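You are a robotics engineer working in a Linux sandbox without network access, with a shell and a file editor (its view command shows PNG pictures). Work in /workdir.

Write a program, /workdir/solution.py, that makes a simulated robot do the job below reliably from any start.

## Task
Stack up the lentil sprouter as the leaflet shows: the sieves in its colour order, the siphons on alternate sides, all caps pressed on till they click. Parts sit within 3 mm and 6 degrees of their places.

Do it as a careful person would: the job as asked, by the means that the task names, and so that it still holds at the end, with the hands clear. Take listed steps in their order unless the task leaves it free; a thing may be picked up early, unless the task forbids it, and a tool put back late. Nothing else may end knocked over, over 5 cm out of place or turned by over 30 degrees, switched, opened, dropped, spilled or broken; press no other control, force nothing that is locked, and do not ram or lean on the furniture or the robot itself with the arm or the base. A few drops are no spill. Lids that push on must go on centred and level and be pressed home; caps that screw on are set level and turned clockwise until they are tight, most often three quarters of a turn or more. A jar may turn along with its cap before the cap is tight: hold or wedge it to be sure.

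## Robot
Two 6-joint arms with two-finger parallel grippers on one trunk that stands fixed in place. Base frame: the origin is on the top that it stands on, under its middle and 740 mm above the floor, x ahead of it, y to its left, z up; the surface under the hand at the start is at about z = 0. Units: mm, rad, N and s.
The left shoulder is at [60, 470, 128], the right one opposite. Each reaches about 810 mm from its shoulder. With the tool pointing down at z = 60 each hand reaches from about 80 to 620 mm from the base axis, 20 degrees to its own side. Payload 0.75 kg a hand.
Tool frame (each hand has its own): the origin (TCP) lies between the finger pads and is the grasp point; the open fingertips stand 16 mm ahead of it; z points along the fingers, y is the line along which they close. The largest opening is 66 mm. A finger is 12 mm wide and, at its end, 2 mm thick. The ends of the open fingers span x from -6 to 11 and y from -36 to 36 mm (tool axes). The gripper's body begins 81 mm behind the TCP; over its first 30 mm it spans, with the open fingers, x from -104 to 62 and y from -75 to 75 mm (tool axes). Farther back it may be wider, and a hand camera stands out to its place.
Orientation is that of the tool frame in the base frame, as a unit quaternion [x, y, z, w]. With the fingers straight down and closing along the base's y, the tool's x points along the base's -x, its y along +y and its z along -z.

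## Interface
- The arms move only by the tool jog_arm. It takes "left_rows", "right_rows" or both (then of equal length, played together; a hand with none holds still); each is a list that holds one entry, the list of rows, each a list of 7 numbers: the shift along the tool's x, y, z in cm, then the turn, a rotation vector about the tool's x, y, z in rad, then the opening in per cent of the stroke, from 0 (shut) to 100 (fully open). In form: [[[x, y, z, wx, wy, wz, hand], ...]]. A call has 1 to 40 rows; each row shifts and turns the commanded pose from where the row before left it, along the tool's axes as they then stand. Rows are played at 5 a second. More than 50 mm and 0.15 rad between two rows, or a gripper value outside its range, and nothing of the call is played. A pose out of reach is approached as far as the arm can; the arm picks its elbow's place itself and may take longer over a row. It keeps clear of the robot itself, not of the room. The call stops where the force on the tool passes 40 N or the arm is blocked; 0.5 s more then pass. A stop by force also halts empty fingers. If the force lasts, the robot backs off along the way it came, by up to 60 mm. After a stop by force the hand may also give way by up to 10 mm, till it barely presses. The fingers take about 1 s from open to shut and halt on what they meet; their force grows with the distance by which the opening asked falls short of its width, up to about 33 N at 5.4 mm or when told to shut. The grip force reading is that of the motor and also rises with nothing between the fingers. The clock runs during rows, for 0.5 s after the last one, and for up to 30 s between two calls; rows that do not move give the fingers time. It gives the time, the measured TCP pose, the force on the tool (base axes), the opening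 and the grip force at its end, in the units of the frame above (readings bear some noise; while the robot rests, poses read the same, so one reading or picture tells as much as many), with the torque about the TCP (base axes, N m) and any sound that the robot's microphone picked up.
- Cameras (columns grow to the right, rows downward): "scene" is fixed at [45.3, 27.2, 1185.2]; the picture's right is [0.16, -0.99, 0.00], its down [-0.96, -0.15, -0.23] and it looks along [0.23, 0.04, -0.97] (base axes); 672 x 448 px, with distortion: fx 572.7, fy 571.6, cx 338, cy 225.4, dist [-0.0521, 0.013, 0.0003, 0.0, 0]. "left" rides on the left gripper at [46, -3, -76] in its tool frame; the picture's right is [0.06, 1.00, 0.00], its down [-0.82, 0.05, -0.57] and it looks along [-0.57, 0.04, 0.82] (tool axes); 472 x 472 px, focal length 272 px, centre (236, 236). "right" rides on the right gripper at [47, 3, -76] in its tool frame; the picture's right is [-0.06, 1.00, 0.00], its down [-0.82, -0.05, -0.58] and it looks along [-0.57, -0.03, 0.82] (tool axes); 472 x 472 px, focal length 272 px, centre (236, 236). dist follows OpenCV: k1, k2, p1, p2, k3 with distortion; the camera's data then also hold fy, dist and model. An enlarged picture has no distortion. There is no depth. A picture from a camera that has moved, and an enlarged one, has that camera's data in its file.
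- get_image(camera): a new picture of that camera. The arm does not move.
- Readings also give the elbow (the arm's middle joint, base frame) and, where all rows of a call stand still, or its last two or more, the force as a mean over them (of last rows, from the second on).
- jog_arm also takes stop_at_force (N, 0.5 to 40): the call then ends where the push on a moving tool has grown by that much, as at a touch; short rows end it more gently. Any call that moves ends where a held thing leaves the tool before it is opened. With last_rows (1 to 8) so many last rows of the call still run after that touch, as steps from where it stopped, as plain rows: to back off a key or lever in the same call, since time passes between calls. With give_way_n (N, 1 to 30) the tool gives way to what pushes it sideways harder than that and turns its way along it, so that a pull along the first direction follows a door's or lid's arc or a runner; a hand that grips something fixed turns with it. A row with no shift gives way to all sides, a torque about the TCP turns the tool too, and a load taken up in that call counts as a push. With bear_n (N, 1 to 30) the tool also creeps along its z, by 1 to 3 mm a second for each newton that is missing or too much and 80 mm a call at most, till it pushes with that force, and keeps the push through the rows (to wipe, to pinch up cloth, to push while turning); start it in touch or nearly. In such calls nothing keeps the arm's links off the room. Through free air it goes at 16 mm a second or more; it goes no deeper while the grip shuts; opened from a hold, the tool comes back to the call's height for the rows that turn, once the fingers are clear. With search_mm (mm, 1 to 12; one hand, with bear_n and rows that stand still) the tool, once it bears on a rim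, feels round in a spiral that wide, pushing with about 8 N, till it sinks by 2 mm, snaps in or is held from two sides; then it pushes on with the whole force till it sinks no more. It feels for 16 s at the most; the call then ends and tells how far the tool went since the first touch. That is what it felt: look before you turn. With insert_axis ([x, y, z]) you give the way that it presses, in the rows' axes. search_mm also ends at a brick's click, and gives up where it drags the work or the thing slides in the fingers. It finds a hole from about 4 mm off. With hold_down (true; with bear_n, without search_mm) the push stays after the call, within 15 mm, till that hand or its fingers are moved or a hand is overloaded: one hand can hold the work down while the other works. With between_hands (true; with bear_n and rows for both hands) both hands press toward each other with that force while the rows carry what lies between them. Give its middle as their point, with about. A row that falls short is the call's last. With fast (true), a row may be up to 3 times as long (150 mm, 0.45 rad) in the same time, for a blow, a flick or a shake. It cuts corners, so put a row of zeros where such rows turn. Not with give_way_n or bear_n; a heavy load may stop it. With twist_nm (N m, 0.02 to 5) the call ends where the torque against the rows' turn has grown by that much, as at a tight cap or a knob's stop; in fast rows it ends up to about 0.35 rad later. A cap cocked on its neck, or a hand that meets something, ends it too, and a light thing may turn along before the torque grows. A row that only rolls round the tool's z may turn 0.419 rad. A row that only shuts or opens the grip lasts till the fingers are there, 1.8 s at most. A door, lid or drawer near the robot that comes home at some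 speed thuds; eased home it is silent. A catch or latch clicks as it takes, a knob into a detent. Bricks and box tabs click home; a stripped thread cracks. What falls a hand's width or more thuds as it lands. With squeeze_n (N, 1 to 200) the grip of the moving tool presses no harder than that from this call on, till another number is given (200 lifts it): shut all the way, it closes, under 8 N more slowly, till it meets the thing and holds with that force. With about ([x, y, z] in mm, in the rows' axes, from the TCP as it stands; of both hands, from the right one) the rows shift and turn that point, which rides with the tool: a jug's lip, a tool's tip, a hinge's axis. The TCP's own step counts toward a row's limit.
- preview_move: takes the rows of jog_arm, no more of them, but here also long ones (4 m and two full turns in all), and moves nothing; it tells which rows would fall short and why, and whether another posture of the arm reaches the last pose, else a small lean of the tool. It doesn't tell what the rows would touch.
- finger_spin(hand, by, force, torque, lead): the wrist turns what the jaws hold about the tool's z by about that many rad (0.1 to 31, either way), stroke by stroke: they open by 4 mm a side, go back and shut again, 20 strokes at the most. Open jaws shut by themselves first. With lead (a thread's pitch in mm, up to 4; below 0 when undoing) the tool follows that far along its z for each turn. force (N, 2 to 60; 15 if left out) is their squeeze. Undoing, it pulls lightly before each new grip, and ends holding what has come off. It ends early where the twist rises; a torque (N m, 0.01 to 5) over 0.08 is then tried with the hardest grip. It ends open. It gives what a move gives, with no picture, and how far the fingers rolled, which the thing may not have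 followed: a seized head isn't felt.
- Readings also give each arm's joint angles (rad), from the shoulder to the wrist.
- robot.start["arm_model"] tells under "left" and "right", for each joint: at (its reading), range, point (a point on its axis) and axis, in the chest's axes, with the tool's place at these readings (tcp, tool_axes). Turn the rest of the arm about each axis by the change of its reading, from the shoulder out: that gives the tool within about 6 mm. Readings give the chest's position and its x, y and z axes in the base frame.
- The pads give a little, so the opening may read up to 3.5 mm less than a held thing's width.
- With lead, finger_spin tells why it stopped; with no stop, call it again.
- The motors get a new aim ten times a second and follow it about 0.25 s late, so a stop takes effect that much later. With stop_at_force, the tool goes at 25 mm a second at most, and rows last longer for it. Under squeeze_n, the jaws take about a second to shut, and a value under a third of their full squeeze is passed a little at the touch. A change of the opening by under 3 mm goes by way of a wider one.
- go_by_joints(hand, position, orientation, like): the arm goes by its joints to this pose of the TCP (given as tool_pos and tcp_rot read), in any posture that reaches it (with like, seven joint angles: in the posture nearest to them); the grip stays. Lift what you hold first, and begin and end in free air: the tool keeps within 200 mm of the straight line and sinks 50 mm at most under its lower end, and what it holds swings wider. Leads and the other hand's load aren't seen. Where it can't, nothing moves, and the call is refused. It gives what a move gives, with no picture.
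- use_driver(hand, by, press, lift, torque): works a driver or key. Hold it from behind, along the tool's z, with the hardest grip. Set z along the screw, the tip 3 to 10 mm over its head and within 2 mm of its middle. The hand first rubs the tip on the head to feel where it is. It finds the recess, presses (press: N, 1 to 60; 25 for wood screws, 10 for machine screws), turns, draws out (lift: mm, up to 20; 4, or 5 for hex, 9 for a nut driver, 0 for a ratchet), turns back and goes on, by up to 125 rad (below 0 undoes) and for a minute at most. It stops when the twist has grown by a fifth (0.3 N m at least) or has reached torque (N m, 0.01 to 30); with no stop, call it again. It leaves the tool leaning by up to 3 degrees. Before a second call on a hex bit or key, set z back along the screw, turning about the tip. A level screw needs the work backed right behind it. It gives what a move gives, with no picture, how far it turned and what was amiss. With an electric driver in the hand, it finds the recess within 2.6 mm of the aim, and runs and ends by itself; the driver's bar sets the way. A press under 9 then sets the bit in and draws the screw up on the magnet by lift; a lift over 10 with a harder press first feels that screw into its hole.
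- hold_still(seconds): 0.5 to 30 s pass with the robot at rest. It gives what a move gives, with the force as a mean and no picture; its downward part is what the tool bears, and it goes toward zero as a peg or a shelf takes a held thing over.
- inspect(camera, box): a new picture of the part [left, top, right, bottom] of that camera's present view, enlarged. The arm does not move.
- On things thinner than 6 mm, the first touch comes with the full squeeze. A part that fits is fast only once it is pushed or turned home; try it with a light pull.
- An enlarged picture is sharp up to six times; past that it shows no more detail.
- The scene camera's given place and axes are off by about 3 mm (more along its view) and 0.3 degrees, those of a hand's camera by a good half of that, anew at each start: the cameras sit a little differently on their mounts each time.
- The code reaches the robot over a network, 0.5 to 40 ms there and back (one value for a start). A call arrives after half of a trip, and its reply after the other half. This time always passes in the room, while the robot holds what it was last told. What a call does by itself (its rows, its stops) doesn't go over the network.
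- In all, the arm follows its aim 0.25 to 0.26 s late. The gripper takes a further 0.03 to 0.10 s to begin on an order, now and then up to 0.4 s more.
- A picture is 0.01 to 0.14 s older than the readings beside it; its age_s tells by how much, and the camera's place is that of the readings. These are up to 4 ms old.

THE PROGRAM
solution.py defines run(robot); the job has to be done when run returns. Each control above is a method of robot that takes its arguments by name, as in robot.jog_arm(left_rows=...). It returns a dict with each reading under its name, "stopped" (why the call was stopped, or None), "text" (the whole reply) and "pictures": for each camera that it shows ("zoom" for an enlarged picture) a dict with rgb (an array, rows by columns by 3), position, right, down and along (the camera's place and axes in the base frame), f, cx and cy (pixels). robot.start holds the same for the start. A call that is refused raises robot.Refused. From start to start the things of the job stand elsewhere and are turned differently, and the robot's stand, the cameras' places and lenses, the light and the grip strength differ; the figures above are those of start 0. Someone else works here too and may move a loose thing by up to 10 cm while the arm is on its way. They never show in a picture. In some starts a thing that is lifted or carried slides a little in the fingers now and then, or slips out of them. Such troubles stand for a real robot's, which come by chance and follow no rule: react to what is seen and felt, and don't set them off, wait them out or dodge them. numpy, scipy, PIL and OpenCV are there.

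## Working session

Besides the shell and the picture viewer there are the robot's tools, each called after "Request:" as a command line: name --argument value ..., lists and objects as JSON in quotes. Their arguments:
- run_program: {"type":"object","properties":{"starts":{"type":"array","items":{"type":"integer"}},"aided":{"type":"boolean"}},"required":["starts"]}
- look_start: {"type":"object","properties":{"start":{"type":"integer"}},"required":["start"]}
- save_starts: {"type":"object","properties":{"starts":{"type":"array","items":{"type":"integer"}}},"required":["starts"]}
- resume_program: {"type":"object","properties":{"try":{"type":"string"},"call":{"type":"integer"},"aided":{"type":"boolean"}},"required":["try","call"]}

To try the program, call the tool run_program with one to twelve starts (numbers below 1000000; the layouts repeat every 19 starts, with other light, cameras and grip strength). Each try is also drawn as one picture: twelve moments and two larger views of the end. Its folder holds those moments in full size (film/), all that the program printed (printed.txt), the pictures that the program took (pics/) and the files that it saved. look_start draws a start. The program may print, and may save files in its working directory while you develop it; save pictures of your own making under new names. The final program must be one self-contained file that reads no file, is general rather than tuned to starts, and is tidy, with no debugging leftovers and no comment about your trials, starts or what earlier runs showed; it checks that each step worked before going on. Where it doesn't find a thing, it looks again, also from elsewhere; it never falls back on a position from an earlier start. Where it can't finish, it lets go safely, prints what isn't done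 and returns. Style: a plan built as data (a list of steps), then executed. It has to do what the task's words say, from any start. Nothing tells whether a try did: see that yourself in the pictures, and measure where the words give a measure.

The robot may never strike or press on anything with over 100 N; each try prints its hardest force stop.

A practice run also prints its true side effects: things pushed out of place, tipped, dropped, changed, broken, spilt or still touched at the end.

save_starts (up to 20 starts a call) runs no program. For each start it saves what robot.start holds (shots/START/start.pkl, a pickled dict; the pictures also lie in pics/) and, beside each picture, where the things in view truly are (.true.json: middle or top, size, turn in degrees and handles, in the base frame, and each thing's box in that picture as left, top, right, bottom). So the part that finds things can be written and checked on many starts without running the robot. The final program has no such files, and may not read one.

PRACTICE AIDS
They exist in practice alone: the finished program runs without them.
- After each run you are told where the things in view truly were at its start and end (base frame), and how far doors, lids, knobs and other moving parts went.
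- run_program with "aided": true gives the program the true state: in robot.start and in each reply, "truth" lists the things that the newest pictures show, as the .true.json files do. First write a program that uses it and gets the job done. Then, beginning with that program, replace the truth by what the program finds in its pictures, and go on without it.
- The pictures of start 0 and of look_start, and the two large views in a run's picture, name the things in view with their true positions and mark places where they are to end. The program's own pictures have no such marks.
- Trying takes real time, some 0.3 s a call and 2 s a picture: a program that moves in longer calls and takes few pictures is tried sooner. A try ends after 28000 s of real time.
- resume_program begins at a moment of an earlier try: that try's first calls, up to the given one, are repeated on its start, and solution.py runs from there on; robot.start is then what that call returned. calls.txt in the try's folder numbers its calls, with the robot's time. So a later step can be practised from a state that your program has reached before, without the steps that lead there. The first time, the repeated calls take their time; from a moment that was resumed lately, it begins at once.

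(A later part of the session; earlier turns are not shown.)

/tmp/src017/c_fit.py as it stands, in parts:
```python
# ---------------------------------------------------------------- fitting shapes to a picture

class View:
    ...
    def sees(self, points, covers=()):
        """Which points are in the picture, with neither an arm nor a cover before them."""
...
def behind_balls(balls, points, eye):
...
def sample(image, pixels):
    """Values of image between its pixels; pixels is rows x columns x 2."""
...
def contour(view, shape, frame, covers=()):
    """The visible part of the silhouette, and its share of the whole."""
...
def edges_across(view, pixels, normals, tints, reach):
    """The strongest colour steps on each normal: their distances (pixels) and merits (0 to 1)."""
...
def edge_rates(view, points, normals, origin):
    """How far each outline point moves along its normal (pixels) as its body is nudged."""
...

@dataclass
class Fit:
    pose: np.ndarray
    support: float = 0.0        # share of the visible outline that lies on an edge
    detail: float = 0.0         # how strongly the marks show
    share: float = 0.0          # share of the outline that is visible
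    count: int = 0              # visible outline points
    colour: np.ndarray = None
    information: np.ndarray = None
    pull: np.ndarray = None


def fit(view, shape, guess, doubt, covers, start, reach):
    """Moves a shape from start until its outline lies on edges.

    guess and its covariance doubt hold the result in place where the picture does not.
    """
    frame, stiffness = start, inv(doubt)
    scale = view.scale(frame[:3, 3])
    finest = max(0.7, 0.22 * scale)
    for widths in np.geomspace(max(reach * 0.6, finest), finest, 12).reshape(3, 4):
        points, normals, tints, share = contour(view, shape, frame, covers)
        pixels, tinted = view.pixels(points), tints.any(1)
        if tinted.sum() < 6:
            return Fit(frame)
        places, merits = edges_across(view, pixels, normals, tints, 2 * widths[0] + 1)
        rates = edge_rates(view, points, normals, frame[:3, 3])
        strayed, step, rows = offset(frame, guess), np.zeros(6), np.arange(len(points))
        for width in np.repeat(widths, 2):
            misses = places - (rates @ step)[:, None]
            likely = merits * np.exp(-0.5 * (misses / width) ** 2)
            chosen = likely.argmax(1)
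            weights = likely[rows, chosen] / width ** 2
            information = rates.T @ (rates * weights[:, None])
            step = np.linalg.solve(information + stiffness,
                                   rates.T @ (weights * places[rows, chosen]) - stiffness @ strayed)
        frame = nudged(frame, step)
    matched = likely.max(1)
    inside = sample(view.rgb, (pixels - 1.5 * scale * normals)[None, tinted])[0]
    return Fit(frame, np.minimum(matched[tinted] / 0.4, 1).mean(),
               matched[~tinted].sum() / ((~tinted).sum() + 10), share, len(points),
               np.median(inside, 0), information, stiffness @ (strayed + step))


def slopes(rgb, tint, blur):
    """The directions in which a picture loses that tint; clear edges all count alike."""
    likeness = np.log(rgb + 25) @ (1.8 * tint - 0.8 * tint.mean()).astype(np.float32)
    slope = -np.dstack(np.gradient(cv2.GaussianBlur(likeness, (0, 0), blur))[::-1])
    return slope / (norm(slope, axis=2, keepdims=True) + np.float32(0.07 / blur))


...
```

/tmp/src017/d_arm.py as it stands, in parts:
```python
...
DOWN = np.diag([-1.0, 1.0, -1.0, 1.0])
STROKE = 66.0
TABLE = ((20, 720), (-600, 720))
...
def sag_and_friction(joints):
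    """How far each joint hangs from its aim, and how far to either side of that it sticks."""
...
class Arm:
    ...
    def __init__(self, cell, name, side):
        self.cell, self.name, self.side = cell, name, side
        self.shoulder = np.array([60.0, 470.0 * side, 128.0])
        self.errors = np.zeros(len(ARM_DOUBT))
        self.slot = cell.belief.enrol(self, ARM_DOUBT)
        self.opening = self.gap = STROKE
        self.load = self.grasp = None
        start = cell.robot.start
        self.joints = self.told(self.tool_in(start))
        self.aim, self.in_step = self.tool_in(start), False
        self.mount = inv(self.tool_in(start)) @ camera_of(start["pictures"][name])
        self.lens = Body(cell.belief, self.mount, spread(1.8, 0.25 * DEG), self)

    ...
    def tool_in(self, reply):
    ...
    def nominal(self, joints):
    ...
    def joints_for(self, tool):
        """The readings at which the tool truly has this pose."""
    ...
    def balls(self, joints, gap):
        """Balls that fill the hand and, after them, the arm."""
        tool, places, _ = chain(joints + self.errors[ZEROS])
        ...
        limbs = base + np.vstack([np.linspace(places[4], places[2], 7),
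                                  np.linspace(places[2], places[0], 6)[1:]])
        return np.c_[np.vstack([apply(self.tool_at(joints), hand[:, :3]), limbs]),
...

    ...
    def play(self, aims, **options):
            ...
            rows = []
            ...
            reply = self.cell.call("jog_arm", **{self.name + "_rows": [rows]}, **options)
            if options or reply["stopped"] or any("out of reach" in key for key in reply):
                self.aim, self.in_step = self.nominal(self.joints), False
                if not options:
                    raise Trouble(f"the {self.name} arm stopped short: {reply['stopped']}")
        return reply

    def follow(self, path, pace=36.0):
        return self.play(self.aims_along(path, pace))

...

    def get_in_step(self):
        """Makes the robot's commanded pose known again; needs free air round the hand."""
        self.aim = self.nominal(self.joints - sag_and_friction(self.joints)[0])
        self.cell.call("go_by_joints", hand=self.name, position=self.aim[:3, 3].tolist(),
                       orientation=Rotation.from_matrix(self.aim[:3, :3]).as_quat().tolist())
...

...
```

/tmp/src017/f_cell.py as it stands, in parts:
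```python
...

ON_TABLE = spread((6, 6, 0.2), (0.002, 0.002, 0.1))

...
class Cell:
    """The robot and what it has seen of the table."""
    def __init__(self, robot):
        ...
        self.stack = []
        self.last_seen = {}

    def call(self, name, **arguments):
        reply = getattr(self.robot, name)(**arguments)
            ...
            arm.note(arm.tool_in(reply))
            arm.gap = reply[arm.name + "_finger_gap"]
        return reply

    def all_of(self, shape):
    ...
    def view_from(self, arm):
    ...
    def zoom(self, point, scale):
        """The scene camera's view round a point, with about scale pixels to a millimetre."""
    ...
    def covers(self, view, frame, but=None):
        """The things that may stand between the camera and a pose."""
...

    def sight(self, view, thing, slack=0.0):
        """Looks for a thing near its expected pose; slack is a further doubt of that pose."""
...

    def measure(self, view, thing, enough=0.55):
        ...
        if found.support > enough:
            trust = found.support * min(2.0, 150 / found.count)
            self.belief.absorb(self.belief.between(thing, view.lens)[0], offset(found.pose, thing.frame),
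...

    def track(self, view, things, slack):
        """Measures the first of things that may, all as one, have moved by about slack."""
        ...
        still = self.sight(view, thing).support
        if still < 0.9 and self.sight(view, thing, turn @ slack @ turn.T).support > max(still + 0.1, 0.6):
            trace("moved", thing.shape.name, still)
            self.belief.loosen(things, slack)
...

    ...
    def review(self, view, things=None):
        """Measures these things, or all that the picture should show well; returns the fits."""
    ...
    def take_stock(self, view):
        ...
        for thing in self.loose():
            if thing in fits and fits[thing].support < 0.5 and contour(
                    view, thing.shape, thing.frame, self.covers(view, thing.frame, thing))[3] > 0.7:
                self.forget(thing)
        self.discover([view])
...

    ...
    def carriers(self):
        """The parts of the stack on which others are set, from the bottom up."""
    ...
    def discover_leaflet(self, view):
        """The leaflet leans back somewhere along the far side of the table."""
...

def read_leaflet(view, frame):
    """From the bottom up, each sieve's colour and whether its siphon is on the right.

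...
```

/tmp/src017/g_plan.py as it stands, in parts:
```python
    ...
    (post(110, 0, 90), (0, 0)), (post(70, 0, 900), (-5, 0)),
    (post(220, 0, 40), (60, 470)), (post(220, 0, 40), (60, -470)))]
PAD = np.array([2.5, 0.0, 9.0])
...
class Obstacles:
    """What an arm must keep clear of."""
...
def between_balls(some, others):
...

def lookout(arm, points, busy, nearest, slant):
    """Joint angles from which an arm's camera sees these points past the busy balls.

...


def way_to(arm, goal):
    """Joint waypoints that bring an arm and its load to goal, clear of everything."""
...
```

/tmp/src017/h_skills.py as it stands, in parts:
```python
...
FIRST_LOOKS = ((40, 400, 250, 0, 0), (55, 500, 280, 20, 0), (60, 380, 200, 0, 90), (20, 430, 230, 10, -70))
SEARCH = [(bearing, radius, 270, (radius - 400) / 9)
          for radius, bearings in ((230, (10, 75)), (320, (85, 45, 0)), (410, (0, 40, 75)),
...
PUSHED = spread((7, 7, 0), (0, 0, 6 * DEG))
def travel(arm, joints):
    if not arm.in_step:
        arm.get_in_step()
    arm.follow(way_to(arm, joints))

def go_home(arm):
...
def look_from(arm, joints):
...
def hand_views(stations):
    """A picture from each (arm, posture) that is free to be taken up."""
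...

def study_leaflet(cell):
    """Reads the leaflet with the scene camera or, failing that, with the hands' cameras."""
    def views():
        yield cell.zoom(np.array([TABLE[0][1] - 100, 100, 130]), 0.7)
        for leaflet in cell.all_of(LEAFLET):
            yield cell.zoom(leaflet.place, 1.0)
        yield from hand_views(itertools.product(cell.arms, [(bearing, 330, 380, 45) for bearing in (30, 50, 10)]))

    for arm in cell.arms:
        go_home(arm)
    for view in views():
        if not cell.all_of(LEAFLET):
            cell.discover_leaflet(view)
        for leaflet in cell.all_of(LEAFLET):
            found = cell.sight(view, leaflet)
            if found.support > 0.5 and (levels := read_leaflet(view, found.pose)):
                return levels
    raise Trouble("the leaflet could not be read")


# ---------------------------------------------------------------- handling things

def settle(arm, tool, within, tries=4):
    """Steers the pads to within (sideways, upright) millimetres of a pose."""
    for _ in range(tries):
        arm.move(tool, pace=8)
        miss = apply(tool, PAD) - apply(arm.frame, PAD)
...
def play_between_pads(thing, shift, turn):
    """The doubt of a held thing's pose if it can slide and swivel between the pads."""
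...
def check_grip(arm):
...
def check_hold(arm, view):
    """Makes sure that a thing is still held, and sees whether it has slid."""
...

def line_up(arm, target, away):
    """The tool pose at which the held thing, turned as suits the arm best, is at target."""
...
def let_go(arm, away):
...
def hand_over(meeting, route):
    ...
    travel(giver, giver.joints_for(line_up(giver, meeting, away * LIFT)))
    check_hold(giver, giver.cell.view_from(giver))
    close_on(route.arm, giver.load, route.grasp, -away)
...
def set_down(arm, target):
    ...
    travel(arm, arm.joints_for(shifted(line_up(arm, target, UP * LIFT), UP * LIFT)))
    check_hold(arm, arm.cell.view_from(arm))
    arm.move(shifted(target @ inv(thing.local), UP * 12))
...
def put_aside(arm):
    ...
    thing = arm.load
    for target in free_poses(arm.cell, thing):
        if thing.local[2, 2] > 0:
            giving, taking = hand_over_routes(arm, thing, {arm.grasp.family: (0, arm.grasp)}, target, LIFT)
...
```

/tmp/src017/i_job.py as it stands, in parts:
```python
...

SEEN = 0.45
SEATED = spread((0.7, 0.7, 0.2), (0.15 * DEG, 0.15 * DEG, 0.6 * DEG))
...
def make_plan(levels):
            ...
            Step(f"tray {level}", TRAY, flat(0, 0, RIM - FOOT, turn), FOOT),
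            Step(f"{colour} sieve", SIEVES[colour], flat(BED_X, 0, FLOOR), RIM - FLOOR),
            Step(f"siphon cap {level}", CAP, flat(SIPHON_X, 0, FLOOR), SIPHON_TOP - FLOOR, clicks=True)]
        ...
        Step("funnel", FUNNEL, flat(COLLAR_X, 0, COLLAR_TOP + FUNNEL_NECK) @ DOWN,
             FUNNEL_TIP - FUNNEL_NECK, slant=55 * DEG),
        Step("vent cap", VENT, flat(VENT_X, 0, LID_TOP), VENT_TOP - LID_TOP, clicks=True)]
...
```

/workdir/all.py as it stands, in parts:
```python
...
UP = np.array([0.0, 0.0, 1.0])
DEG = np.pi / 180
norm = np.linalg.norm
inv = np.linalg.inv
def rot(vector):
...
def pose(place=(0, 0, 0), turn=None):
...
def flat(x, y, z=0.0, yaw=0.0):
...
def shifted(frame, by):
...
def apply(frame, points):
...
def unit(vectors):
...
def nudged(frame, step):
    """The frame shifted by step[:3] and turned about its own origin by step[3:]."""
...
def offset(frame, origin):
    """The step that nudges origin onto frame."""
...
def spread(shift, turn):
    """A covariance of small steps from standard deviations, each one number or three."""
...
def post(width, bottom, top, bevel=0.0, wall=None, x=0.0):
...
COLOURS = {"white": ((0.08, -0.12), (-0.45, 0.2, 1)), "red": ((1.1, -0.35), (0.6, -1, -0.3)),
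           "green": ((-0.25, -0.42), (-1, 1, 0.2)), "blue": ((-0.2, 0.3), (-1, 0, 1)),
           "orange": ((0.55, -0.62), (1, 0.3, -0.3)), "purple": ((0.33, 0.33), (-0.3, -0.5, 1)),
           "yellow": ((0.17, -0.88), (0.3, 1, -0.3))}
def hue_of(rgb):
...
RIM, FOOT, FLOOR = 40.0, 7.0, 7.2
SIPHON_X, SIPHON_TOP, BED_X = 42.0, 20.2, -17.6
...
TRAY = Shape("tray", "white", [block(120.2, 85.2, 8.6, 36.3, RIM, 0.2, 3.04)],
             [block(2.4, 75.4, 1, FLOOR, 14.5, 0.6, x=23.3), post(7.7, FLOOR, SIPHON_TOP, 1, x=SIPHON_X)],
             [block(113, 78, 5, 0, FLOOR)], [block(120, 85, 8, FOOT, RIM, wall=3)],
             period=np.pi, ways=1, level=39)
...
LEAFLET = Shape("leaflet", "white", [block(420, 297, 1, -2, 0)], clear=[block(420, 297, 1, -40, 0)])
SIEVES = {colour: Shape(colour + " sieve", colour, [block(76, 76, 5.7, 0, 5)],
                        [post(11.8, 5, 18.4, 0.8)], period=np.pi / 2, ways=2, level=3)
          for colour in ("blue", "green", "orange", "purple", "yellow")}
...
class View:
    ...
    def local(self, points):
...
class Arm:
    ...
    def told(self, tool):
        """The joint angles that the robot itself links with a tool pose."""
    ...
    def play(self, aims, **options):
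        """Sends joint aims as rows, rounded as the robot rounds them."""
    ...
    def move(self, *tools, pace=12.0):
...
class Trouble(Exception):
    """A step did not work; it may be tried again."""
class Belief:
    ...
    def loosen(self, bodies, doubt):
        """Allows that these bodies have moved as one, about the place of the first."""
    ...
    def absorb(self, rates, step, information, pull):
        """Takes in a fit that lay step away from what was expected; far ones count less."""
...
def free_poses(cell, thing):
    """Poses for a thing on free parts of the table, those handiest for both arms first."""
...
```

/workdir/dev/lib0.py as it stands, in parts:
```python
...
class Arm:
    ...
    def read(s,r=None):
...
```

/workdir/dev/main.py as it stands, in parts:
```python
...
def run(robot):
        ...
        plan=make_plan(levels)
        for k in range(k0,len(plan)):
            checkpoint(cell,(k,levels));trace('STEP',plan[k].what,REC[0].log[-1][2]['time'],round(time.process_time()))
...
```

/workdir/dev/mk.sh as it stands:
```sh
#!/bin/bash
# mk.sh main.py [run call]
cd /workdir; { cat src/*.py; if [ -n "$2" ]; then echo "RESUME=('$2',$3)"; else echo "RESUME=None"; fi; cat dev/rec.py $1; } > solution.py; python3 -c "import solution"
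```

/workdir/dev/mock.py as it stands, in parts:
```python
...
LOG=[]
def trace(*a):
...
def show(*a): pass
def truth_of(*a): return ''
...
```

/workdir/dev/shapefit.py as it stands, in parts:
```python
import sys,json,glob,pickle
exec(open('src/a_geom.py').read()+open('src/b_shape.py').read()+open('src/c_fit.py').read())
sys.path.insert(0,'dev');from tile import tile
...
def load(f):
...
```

```bash
cd /workdir && cat > dev/ed.py <<'E'
def sub(path, old, new):
    s = open('/workdir/' + path).read()
    assert s.count(old) == 1, (path, s.count(old), old[:60])
    open('/workdir/' + path, 'w').write(s.replace(old, new))
def between(path, start, end, new):
    s = open('/workdir/' + path).read()
    assert s.count(start) == 1, (path, s.count(start), start)
    i = s.index(start); j = s.index(end, i + 1) if end else len(s)
    open('/workdir/' + path, 'w').write(s[:i] + new + s[j:])
E
cat > /tmp/e.py <<'E'
exec(open('/workdir/dev/ed.py').read())
between('src/c_fit.py','def fit(view','def slopes','''def fit(view, shape, guess, doubt, covers, start, reach):
    """Moves a shape from start until its outline lies on edges.

    guess and its covariance doubt hold the result in place where the picture does not. Blur may
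    swell or shrink the whole outline, so that is fitted too, as a seventh unknown.
    """
    frame, scale = start, view.scale(start[:3, 3])
    finest = max(0.7, 0.22 * scale)
    stiffness = block_diag(inv(doubt), (SWELL * finest) ** -2)
    for widths in np.geomspace(max(reach * 0.6, finest), finest, 12).reshape(3, 4):
        points, normals, tints, share = contour(view, shape, frame, covers)
        pixels, tinted = view.pixels(points), tints.any(1)
        if tinted.sum() < 6:
            return Fit(frame)
        places, merits = edges_across(view, pixels, normals, tints, 2 * widths[0] + 1)
        rates = np.c_[edge_rates(view, points, normals, frame[:3, 3]), tinted]
        strayed, step, rows = np.r_[offset(frame, guess), 0], np.zeros(7), np.arange(len(points))
        for width in np.repeat(widths, 2):
            misses = places - (rates @ step)[:, None]
            likely = merits * np.exp(-0.5 * (misses / width) ** 2)
            chosen = likely.argmax(1)
            weights = likely[rows, chosen] / (width * finest) * WORTH / (len(points) + 2 * WORTH)
            information = rates.T @ (rates * weights[:, None])
            step = np.linalg.solve(information + stiffness,
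                                   rates.T @ (weights * places[rows, chosen]) - stiffness @ strayed)
        frame = nudged(frame, step[:6])
    information -= np.outer(information[6], information[6]) / (information + stiffness)[6, 6]
    matched = likely.max(1)
    inside = sample(view.rgb, (pixels - 1.5 * scale * normals)[None, tinted])[0]
    return Fit(frame, np.minimum(matched[tinted] / 0.4, 1).mean(),
               matched[~tinted].sum() / ((~tinted).sum() + 10), share, np.median(inside, 0),
               information[:6, :6], (stiffness @ (strayed + step))[:6])


''')
sub('src/c_fit.py','''    count: int = 0              # visible outline points
''','')
sub('src/c_fit.py','''@dataclass
class Fit:''','''WORTH = 40.0        # how many independent points a long outline is worth
SWELL = 0.7


@dataclass
class Fit:''')
sub('src/f_cell.py','trust = found.support * min(2.0, 150 / found.count)','trust = TRUST * found.support ** 2')
sub('src/f_cell.py','ON_TABLE = spread','TRUST = 1.0\nON_TABLE = spread')
sub('src/f_cell.py','''        if still < 0.9 and self.sight(view, thing, turn @ slack @ turn.T).support > max(still + 0.1, 0.6):
''','''        if still < 0.9 and thing.shape.girth * view.scale(thing.place) > 16 \\
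                and self.sight(view, thing, turn @ slack @ turn.T).support > max(still + 0.1, 0.6):
''')
between('src/f_cell.py','def read_leaflet',None,'''def read_panel(view, frame, level):
    """A sieve's colour and whether its siphon is on the right; None if that is unclear.

    The leaflet has three rows of five panels, and every second one from the third on adds a
    sieve: it shows in the panel's list of parts and again in the drawing.
    """
    row, column = divmod(2 + 2 * level, 5)
    points = apply(frame, np.dstack(np.meshgrid(80 * column - 200 + np.arange(80),
                                                117.6 - 86.4 * row - np.arange(44), [0])))
    panel = hue_of(sample(view.rgb, view.pixels(points)))
    panel -= np.median(panel, axis=(0, 1))
    listed, drawing = panel[3:14, 33:52].reshape(-1, 2), panel[22:]
    hue = listed[np.argsort(-norm(listed, axis=1))[:30]].mean(0)
    drawn = (norm(drawing, axis=2) > norm(hue) / 2) & (unit(drawing) @ unit(hue) > 0.93)
    if norm(hue) < 0.13 or drawn.sum() < 40 or not view.sees(points[::4, 10:71:4].reshape(-1, 3)).all():
        return None
    colour = max(SIEVES, key=lambda name: hue @ unit(np.subtract(COLOURS[name][0], COLOURS["white"][0])))
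    return colour, np.median(np.nonzero(drawn)[1]) < 40


''')
between('src/h_skills.py','def study_leaflet','# ------------','''def study_leaflet(cell):
    """From the bottom up, each sieve's colour and whether its siphon is on the right."""
    def views():
        yield cell.zoom(np.array([TABLE[0][1] - 100, 100, 130]), 0.7)
        for leaflet in cell.all_of(LEAFLET):
            yield cell.zoom(leaflet.place, 1.0)
        yield from hand_views(itertools.product(cell.arms, READING))

    for arm in cell.arms:
        go_home(arm)
    levels = [None] * len(SIEVES)
    for view in views():
        if not cell.all_of(LEAFLET):
            cell.discover_leaflet(view)
        for leaflet in cell.all_of(LEAFLET):
            found = cell.sight(view, leaflet)
            if found.support > 0.5:
                levels = [read_panel(view, found.pose, level) or old for level, old in enumerate(levels)]
        if all(levels):
            colours, sides = zip(*levels)
            if len(set(colours)) == len(SIEVES) and np.diff(sides).all():
                return levels
    raise Trouble("the leaflet could not be read")


''')
between('src/h_skills.py','SEARCH = [','PUSHED','''READING = [(bearing, 330, 380, 33) for bearing in (25, 45, 5)]
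SEARCH = [(bearing, radius, 270, (radius - 380) / 7)
          for radius, bearings in ((260, (10, 75)), (330, (85, 45, 0)), (410, (0, 40, 75)),
                                   (490, (68, 35, 0)), (560, (5, 30, 60)))
          for bearing in bearings]
''')
between('src/d_arm.py','            if options or reply','    def follow','''            if options or reply["stopped"] or any("out of reach" in key for key in reply):
                for arm in self.cell.arms:
                    arm.lose_step()
                if not options:
                    raise Trouble(f"the {self.name} arm stopped short")
        return reply

''')
between('src/d_arm.py','    def get_in_step','        self.cell.call("go_by','''    def lose_step(self):
        """After a stop the robot picks the commanded pose itself; this is a guess at it."""
        self.aim = self.nominal(self.joints - sag_and_friction(self.joints)[0])
        self.in_step = False

    def get_in_step(self):
        """Makes the robot's commanded pose known again; needs free air round the hand."""
        if self.in_step:
            return
        self.lose_step()
''')
sub('src/d_arm.py','        self.aim, self.in_step = self.tool_in(start), False\n','        self.lose_step()\n')
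sub('src/h_skills.py','''    if not arm.in_step:
        arm.get_in_step()
''','''    arm.get_in_step()
''')
between('src/g_plan.py','def lookout','def way_to','''def lookouts(arm, sights, busy, slant):
    """Two postures from which an arm's camera sees each group of points in sights.

    They look past the busy balls, about slant off the upright and as nearly crosswise as can be.
    """
    obstacles, points = Obstacles(arm), np.vstack(sights)
    middle = (points.min(0) + points.max(0)) / 2
    toward = np.arctan2(*(middle - arm.shoulder)[1::-1])
    camera_to_tool = pose(turn=rot((0, 20 * DEG, 0))) @ pose(-arm.mount[:3, 3])
    best = {}
    for bearing, flatter, farther, roll in itertools.product(
            np.arange(-90, 91, 15) * DEG, (0, 10, -10, 20), (0, 45, 110), (0, 50, -50, 100, -100)):
        tool = flat(*middle, toward + bearing) @ pose(turn=rot((0, -slant - flatter * DEG, 0))) \\
            @ DOWN @ flat(0, 0, -200 - farther, roll * DEG) @ camera_to_tool
        cost, so_far = (flatter / 11) ** 2 + farther / 40, best.get(bearing, [np.inf])[0]
        if cost > so_far or (cost := cost + obstacles.cost(tool, STROKE, 0 * UP)) >= so_far:
            continue
        joints, eye = arm.joints_for(tool), apply(tool, arm.mount[:3, 3])
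        cost += sum(4 * behind_balls(busy[0], sight, eye).mean() for sight in sights)
        if cost < so_far and between_balls(arm.balls(joints, STROKE), np.vstack(busy)) > 30:
            best[bearing] = cost, joints
    if not best:
        raise Trouble(f"the {arm.name} hand has no place to look from")
    pair = min(itertools.combinations_with_replacement(best, 2),
               key=lambda two: best[two[0]][0] + best[two[1]][0] + 8 * np.cos(two[0] - two[1]) ** 2)
    trace("lookouts", [(round(b / DEG), round(best[b][0], 1)) for b in pair])
    return sorted((best[bearing] for bearing in pair), key=lambda option: -option[0])


''')
sub('src/g_plan.py','    return sorted((best[bearing] for bearing in pair), key=lambda option: -option[0])','    return [best[bearing][1] for bearing in sorted(pair, key=lambda bearing: -best[bearing][0])]')
between('src/g_plan.py','    (post(220, 0, 40), (60, 470))','PAD =','''    *itertools.product((post(215, 0, 8), post(135, 0, 85)), ((60, 470), (60, -470))))]
''')
E
python3 /tmp/e.py; cat dev/mock.py
```

```text
# kinematic mock: checks planning of the whole job without vision
__name__='x';exec(open('dev/p1.py').read())
import traceback
LOG=[]
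def trace(*a):
    if a[0] in('route','relay','hand over','TROUBLE'): LOG.append(a)
def show(*a): pass
def truth_of(*a): return ''
def follow(s,path,pace=0):
    P=np.array(path)
    if (P<LOWEST-.13).any() or (P>HIGHEST+.1).any(): LOG.append(('LIMIT',s.name,P.min(0),P.max(0)))
    s.joints=path[-1];s.gap=s.gap if s.load else s.opening
def grip(s,o):
    s.opening=o;s.gap=o if o else sys._getframe(1).f_locals['grasp'].width-1
Arm.follow=follow;Arm.grip=grip;Arm.get_in_step=lambda s:None
Cell.view_from=lambda s,a:None;Cell.track=lambda s,v,t,k:Fit(t[0].frame,1,1,1,100);Cell.review=lambda *a:{}
def press(s,aside): s.arm.move(s.over(0));return True
Fitting.press=press
L=layouts();rng=np.random.default_rng(int(sys.argv[2]) if len(sys.argv)>2 else 0)
for k in eval(sys.argv[1]):
    cell=make(k,L);cell.robot.Refused=KeyError;pan=cell.stack[0];pan.merit=1;t0=time.time()
    if len(sys.argv)>2:
        for a in cell.arms: a.errors[:15]=(rng.normal(size=21)*np.sqrt(np.diag(ARM_DOUBT)))[:15]
    if np.sin(yaw_of(pan.frame))>0: pan.local=pan.local@flat(0,0,0,np.pi)
    for s in PARTS: PARTS[s]=len(cell.all_of(s))
    o=[]
    for step in make_plan(list(zip(['green','orange','blue','yellow','purple'],[1,0,1,0,1]))):
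        if not any(t.shape is step.shape for t in cell.loose()): continue
        LOG.clear()
        try: persist(cell,do_step,step)
        except Trouble as e: o.append(f'\n  FAILED {step.what}: {LOG[:6]}');break
        for a in LOG: o.append(f'{step.what[:2]}{a[4][0][0].upper() if a[4] else ""}{a[3]:.0f}' if a[0]=='route' else f'relay{a[1]:.0f}' if a[0]=='relay' else f'HO {a[1]:.1f} {a[2]:.1f} {a[3][0]} {a[3][1][1]/DEG:.0f} {a[3][2][1]/DEG:.0f} {a[3][3]}' if a[0]=='hand over' else str(a))
    try: persist(cell,withdraw)
    except Trouble as e: o.append(str(e))
    print(k,round(time.time()-t0),*o,flush=True)
```

```bash
cd /workdir && cat > /tmp/e.py <<'E'
exec(open('/workdir/dev/ed.py').read())
between('src/i_job.py','@dataclass\nclass Step','SEEN = 0.45','''@dataclass
class Step:
    what: str
    shape: Shape
    seat: np.ndarray            # the part's pose on the pan, tray or lid that carries it
    entry: float                # the height over the seat at which the part can first touch
    clicks: bool = False
    slant: float = 48 * DEG     # how far from upright it is best watched
    lead_in: float = 0.0        # how far along x from its seat it is best put into the tray

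    @property
    def rise(self):
        return self.entry + 22


def likeliest_aside(failures):
    """Where a part should go in, if it has not at these places beside its supposed seat."""
    grid = np.array(list(itertools.product(*[np.arange(-4, 4.1, 0.5)] * 2, [0])))
    chance = np.exp(-np.hypot(norm(grid, axis=1), 1))
    for failure in failures:
        chance *= 1 - 0.8 * np.exp(-(norm(grid - failure, axis=1) / 1.8) ** 2)
    return grid[chance.argmax()]


class Fitting:
    """One arm fits the part that it holds while the other hand's camera watches."""

    TRIES = 8

    def __init__(self, arm, step):
        self.arm, self.step, self.cell = arm, step, arm.cell
        self.thing, self.base = arm.load, arm.cell.carriers()[-1]
        self.lookouts, self.aside = [], np.zeros(3)

    @property
    def target(self):
        return self.base.frame @ self.step.seat

    def over(self, height):
        lead_in = self.step.lead_in * (height > 2 * FOOT)
        return shifted(self.target @ flat(lead_in, 0) @ inv(self.thing.local), UP * height + self.aside)

    def misfit(self):
        """The part's way aside from its seat, and how far its highest point is above it."""
        skin = self.thing.shape.skin
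        gaps = apply(self.thing.frame, skin) - apply(self.target, skin)
        trace("misfit", offset(self.thing.frame, self.target) / (1, 1, 1, DEG, DEG, DEG), gaps[:, 2].max().round(1), truth_of(self.thing, self.base))
        return gaps.mean(0) * (1, 1, 0), gaps[:, 2].max()

    def is_within(self, height):
        beside, above = self.misfit()
        return norm(beside) < 6 and above < height

    def check_base(self, view):
        stack = sorted(self.cell.stack, key=lambda thing: thing is not self.base)
        found = self.cell.track(view, stack, PUSHED)
        if self.cell.share_in_sight(view, self.base) > 0.4:
            self.base.merit = found.support
            if found.support < SEEN:
                show("nobase", view, {self.base: found})
                raise Trouble("the stack is not where it was seen")
        return found

    def change_lookout(self):
        self.lookouts.reverse()
        return look_from(self.arm.other, self.lookouts[-1])

    def look(self, view):
        """Measures the part in free air, and its carrier."""
        b = self.check_base(view)
        a = check_hold(self.arm, view)
        show("look", view, {self.thing: a, self.base: b})
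        self.misfit()

    def look_in_touch(self):
        """Measures the part while it may be pushed askew in the fingers."""
        self.cell.belief.loosen([self.thing], play_between_pads(self.thing, 0.7, 2 * DEG))
        look_at_load(self.arm)
        view = self.cell.view_from(self.arm.other)
        show("touch", view, {self.thing: check_hold(self.arm, view)})

    def bring(self):
        arm, step = self.arm, self.step
        line_up(arm, self.target, UP * step.rise)
        postures = [arm.joints_for(self.over(height)) for height in (step.entry + 10, 0, step.rise + 30)]
        busy = [arm.balls(joints, arm.gap) for joints in (*postures, arm.joints)]
        sights = [apply(shifted(self.target, UP * (step.entry + 10)), self.thing.shape.skin),
                  apply(self.base.frame, self.base.shape.solids[0].rings[0][::9])]
        self.lookouts = lookouts(arm.other, sights, busy, step.slant)
        self.cell.belief.loosen(self.cell.stack, PUSHED / 50)
        view = self.change_lookout()
        show("base", view, {self.base: self.check_base(view)})
        travel(arm, arm.joints_for(self.over(step.rise)))

    def aim(self):
        """Brings the part to just above where it goes in, watched from two sides."""
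        arm = self.arm
        look_at_load(arm)
        self.look(self.cell.view_from(arm.other))
        if Obstacles(arm, leeway=0.9).cost(self.over(0), arm.gap, 0 * UP) == np.inf:
            raise Trouble(f"the {self.thing.shape.name} has slid too far in the fingers")
        arm.move(self.over(self.step.entry + 10))
        self.look(self.change_lookout())
        settle(arm, self.over(self.step.entry + 3), (1, 3))

    def sink(self):
        """Lowers the part until it rests; tells whether it has gone into its seat."""
        if self.step.lead_in:
            self.arm.move(self.over(self.step.entry - 9), pace=3)
            self.look_in_touch()
            if self.misfit()[1] > self.step.entry - 3:
                return False
            settle(self.arm, self.over(FOOT + 4), (1.5, 3), tries=2)
        for _ in range(2):
            if not self.is_within(1.5):
                self.arm.move(self.over(-1.5), pace=3)
        self.look_in_touch()
        return self.is_within(0.65 * FOOT)

    def press(self):
        """Pushes a cap that sits on its peg until it is heard to click."""
        arm = self.arm
        for force in (14, 22, 30):
            if not self.cell.clicked:
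                reply = arm.play([arm.told(arm.aim)] * 10, bear_n=force, insert_axis=(-arm.frame[2, :3]).tolist())
                trace("press", force, reply.get("heard"), reply[arm.name + "_force"])
                self.misfit()
        arm.move(arm.frame)

    def release(self):
        """Lets go, and checks that the part is left sitting in its seat."""
        cell, thing = self.cell, self.thing
        let_go(self.arm, UP * (self.step.entry + 25))
        if self.step.clicks and not cell.clicked:
            raise Trouble(f"the {thing.shape.name} did not click")
        if not self.step.clicks:
            cell.belief.loosen([thing], spread((1.5, 1.5, 2), 2 * DEG))
            view = cell.view_from(self.arm.other)
            show("end", view, cell.review(view, [thing]))
            if not self.is_within(FOOT / 2):
                raise Trouble(f"the {thing.shape.name} does not sit level in its place")
            cell.belief.loosen(cell.stack, PUSHED / 25)
            rates, _ = cell.belief.between(thing, self.base)
            cell.belief.absorb(rates, offset(self.target, thing.frame), inv(SEATED), 0)
        thing.merit = 1.0
        cell.stack.append(thing)

    def carry_out(self):
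        self.bring()
        failures, self.cell.clicked = [], False
        while len(failures) < self.TRIES:
            self.aim()
            if self.sink() or self.cell.clicked and self.step.clicks:
                if self.step.clicks:
                    self.press()
                return self.release()
            beside, above = self.misfit()
            failures.append(beside)
            self.aside = likeliest_aside(failures)
            trace("RETRY", self.aside)
            self.arm.move(shifted(self.arm.frame, UP * max(self.step.entry + 16 - above, 10)))
            self.cell.belief.loosen(self.cell.stack, PUSHED / 25)
            self.cell.belief.loosen([self.thing], play_between_pads(self.thing, 0.7, 2 * DEG))
        raise Trouble(f"the {self.thing.shape.name} would not go into its place")


''')
sub('src/i_job.py','flat(BED_X, 0, FLOOR), RIM - FLOOR)','flat(BED_X, 0, FLOOR), RIM - FLOOR, lead_in=3)')
sub('src/i_job.py','slant=55 * DEG','slant=62 * DEG')
sub('src/f_cell.py','''            arm.gap = reply[arm.name + "_finger_gap"]
''','''            arm.gap = reply[arm.name + "_finger_gap"]
        self.clicked |= "snap" in reply.get("heard", "")
''')
sub('src/f_cell.py','''        self.last_seen = {}
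''','''        self.last_seen = {}
        self.clicked = False
''')
sub('src/f_cell.py','''            if thing in fits and fits[thing].support < 0.5 and contour(
                    view, thing.shape, thing.frame, self.covers(view, thing.frame, thing))[3] > 0.7:
''','''            if thing in fits and fits[thing].support < 0.5 and self.share_in_sight(view, thing) > 0.7:
''')
sub('src/f_cell.py','''    def sight(self''','''    def share_in_sight(self, view, thing):
        return contour(view, thing.shape, thing.frame, self.covers(view, thing.frame, thing))[3]

    def sight(self''')
sub('src/h_skills.py','''def line_up(''','''def look_at_load(arm):
    """Checks the hold with the hand's own camera, which sees too little of a tray for that."""
    check_grip(arm)
    if arm.load.shape is not TRAY:
        view = arm.cell.view_from(arm)
        show("own", view, {arm.load: check_hold(arm, view)})


def line_up(''')
sub('src/h_skills.py','check_hold(giver, giver.cell.view_from(giver))','look_at_load(giver)')
sub('src/h_skills.py','check_hold(arm, arm.cell.view_from(arm))','look_at_load(arm)')
sub('src/h_skills.py','''    for target in free_poses(arm.cell, thing):
        if thing.local[2, 2] > 0:''','''    for thing.local, target in itertools.product((thing.local, inv(arm.grasp.tool)),
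                                                 free_poses(arm.cell, thing)):
        if thing.local[2, 2] > 0:''')
sub('dev/mock.py','Fit(t[0].frame,1,1,1,100);','Fit(t[0].frame,1,1,1);Cell.share_in_sight=lambda *a:1;')
sub('dev/mock.py','def press(s,aside): s.arm.move(s.over(0));return True','def press(s): s.cell.clicked=True')
sub('dev/mock.py',"'TROUBLE'): LOG","'TROUBLE','lookouts'): LOG")
sub('dev/mock.py',"else str(a))","else ' '.join('%d:%.1f'%x for x in a[1])+';' if a[0]=='lookouts' else str(a))")
E
python3 /tmp/e.py; export OMP_NUM_THREADS=1; (python3 dev/mock.py "[0,15]" & python3 dev/mock.py "[2,6]"; wait)
```

```text
2 41 
  FAILED tray 1: [('route', 'tray', array([ 412.85, -181.89,    0.05]), inf, None), ('TROUBLE', Trouble('no arm can bring the tray to its place')), ('route', 'tray', array([ 412.85, -181.89,    0.05]), inf, None), ('TROUBLE', Trouble('no arm can bring the tray to its place')), ('route', 'tray', array([ 412.85, -181.89,    0.05]), inf, None), ('TROUBLE', Trouble('no arm can bring the tray to its place'))] there is no clear way for the left arm
0 64 
  FAILED tray 1: [('route', 'tray', array([ 319.97, -105.55,    0.11]), inf, None), ('TROUBLE', Trouble('no arm can bring the tray to its place')), ('route', 'tray', array([ 319.97, -105.55,    0.11]), inf, None), ('TROUBLE', Trouble('no arm can bring the tray to its place')), ('route', 'tray', array([ 319.97, -105.55,    0.11]), inf, None), ('TROUBLE', Trouble('no arm can bring the tray to its place'))] there is no clear way for the left arm
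6 64 
  FAILED tray 1: [('route', 'tray', array([495.88, -86.04,  -0.09]), inf, None), ('TROUBLE', Trouble('no arm can bring the tray to its place')), ('route', 'tray', array([495.88, -86.04,  -0.09]), inf, None), ('TROUBLE', Trouble('no arm can bring the tray to its place')), ('route', 'tray', array([495.88, -86.04,  -0.09]), inf, None), ('TROUBLE', Trouble('no arm can bring the tray to its place'))] there is no clear way for the left arm
15 62 
  FAILED tray 1: [('route', 'tray', array([ 404.28, -111.38,    0.01]), inf, None), ('TROUBLE', Trouble('no arm can bring the tray to its place')), ('route', 'tray', array([ 404.28, -111.38,    0.01]), inf, None), ('TROUBLE', Trouble('no arm can bring the tray to its place')), ('route', 'tray', array([ 404.28, -111.38,    0.01]), inf, None), ('TROUBLE', Trouble('no arm can bring the tray to its place'))] there is no clear way for the left arm
```

```bash
cd /workdir && sed -i 's/np.linspace(places\[2\], places\[0\], 6)\[1:\]/np.linspace(places[2], places[0], 6)[1:-1]/' src/d_arm.py; export OMP_NUM_THREADS=1; (python3 dev/mock.py "[0,15]" & python3 dev/mock.py "[2,6]"; wait)
```

```text
2 45 trR1 -90:1.1 -30:1.4; grL1 -60:3.0 15:1.7; siR2 -30:1.9 45:3.1; trR1 -75:0.9 0:1.4; orL2 -60:3.4 30:3.0; siR2 -45:3.0 45:3.9; trR1 -75:0.9 0:1.4; blL2 -15:3.3 75:1.5; siR3 -60:2.9 30:2.4; trR1 -75:1.0 0:1.3; yeL3 -30:2.7 60:3.0; siR3 -75:4.5 15:4.5; trR2 -75:1.5 0:1.1; puL3 -45:2.0 45:0.8; siL5 -30:3.6 45:2.0; liR4 -60:1.0 15:1.1; HO 0.6 2.1 right 0 -32 [230.   0. 460.] -30:0.9 60:0.6; veinf relay6 -60:0.7 30:1.2;
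0 49 trinf relay5 -90:0.7 0:0.7; grL1 -30:3.0 45:3.4; siL1 0:4.1 75:5.8; trR2 -90:0.8 0:1.4; orL1 -60:3.4 30:3.2; siL1 -30:3.5 60:3.5; trR2 -90:0.9 0:1.1; blL1 -60:2.4 30:2.7; siL2 -45:3.4 30:3.0; trL1 -30:5.7 60:2.8; yeL1 -30:3.0 60:4.8; siL1 -30:3.5 60:3.6; trL2 0:3.9 60:1.8; ('TROUBLE', Trouble('there is no clear way for the left arm')) trL1 -30:0.8 45:0.7; puL1 -45:2.3 45:1.2; siL3 -45:3.4 45:3.6; liR7 -75:1.2 15:1.1; HO 1.0 1.2 right -16 -16 [230.   0. 460.] -45:1.9 45:0.9; veL3 -15:6.7 60:3.8;
6 46 trR2 -90:0.7 -15:1.9; grL1 -45:2.1 30:2.5; siL1 -30:5.0 60:3.8; trR2 -90:0.8 0:1.3; orL1 -45:3.1 30:3.0; siL1 0:3.2 60:3.6; trR3 -90:0.9 -15:0.9; blL1 -60:3.3 15:2.9; siL2 -30:3.7 60:3.8; trR3 -90:1.1 0:0.9; yeL1 -60:3.7 15:2.9; siL2 -30:3.6 60:3.7; trL2 0:2.9 60:1.9; puL2 -15:3.6 60:2.7; siL2 -30:3.6 45:3.6; liinf relay8 -45:4.4 45:3.3; HO 1.2 1.2 right -16 -16 [230.   0. 460.] -45:2.0 45:0.9; veL3 -15:6.7 60:4.4;
15 175 trR2 -90:0.7 -15:0.8; grL1 -60:2.1 30:2.7; siL1 -45:3.6 30:2.8; trR2 -90:0.8 0:1.3; orL1 -30:4.7 60:3.4; siL1 -30:3.5 60:3.5; trR3 -90:0.9 0:1.1; blL1 -30:2.2 60:1.8; siL2 -45:3.5 45:3.5; trR2 -90:1.1 0:1.0; yeL1 -45:3.9 30:3.1; siL3 -30:3.5 60:3.6; trL3 0:2.8 60:1.8; puL2 -15:3.6 60:2.5; siL3 -45:3.9 45:3.3; liR5 -75:1.1 0:0.5; HO 2.1 1.2 right -24 -16 [230.   0. 460.] -45:1.9 45:0.9; 
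  FAILED vent cap: [('route', 'vent cap', array([ 89.6 , 359.44,  -0.02]), inf, None), ('TROUBLE', Trouble('no arm can bring the vent cap to its place')), ('route', 'vent cap', array([ 89.6 , 359.44,  -0.02]), inf, None), ('TROUBLE', Trouble('no arm can bring the vent cap to its place')), ('route', 'vent cap', array([ 89.6 , 359.44,  -0.02]), inf, None), ('TROUBLE', Trouble('no arm can bring the vent cap to its place'))]
```

```bash
cd /workdir && sed -i 's/for k in range(k0,len(plan)):/for k in range(k0,min(LAST,len(plan))):/' dev/main.py && sed -i '1i LAST=6' dev/main.py && dev/mk.sh dev/main.py
```

```text
(no output)
```

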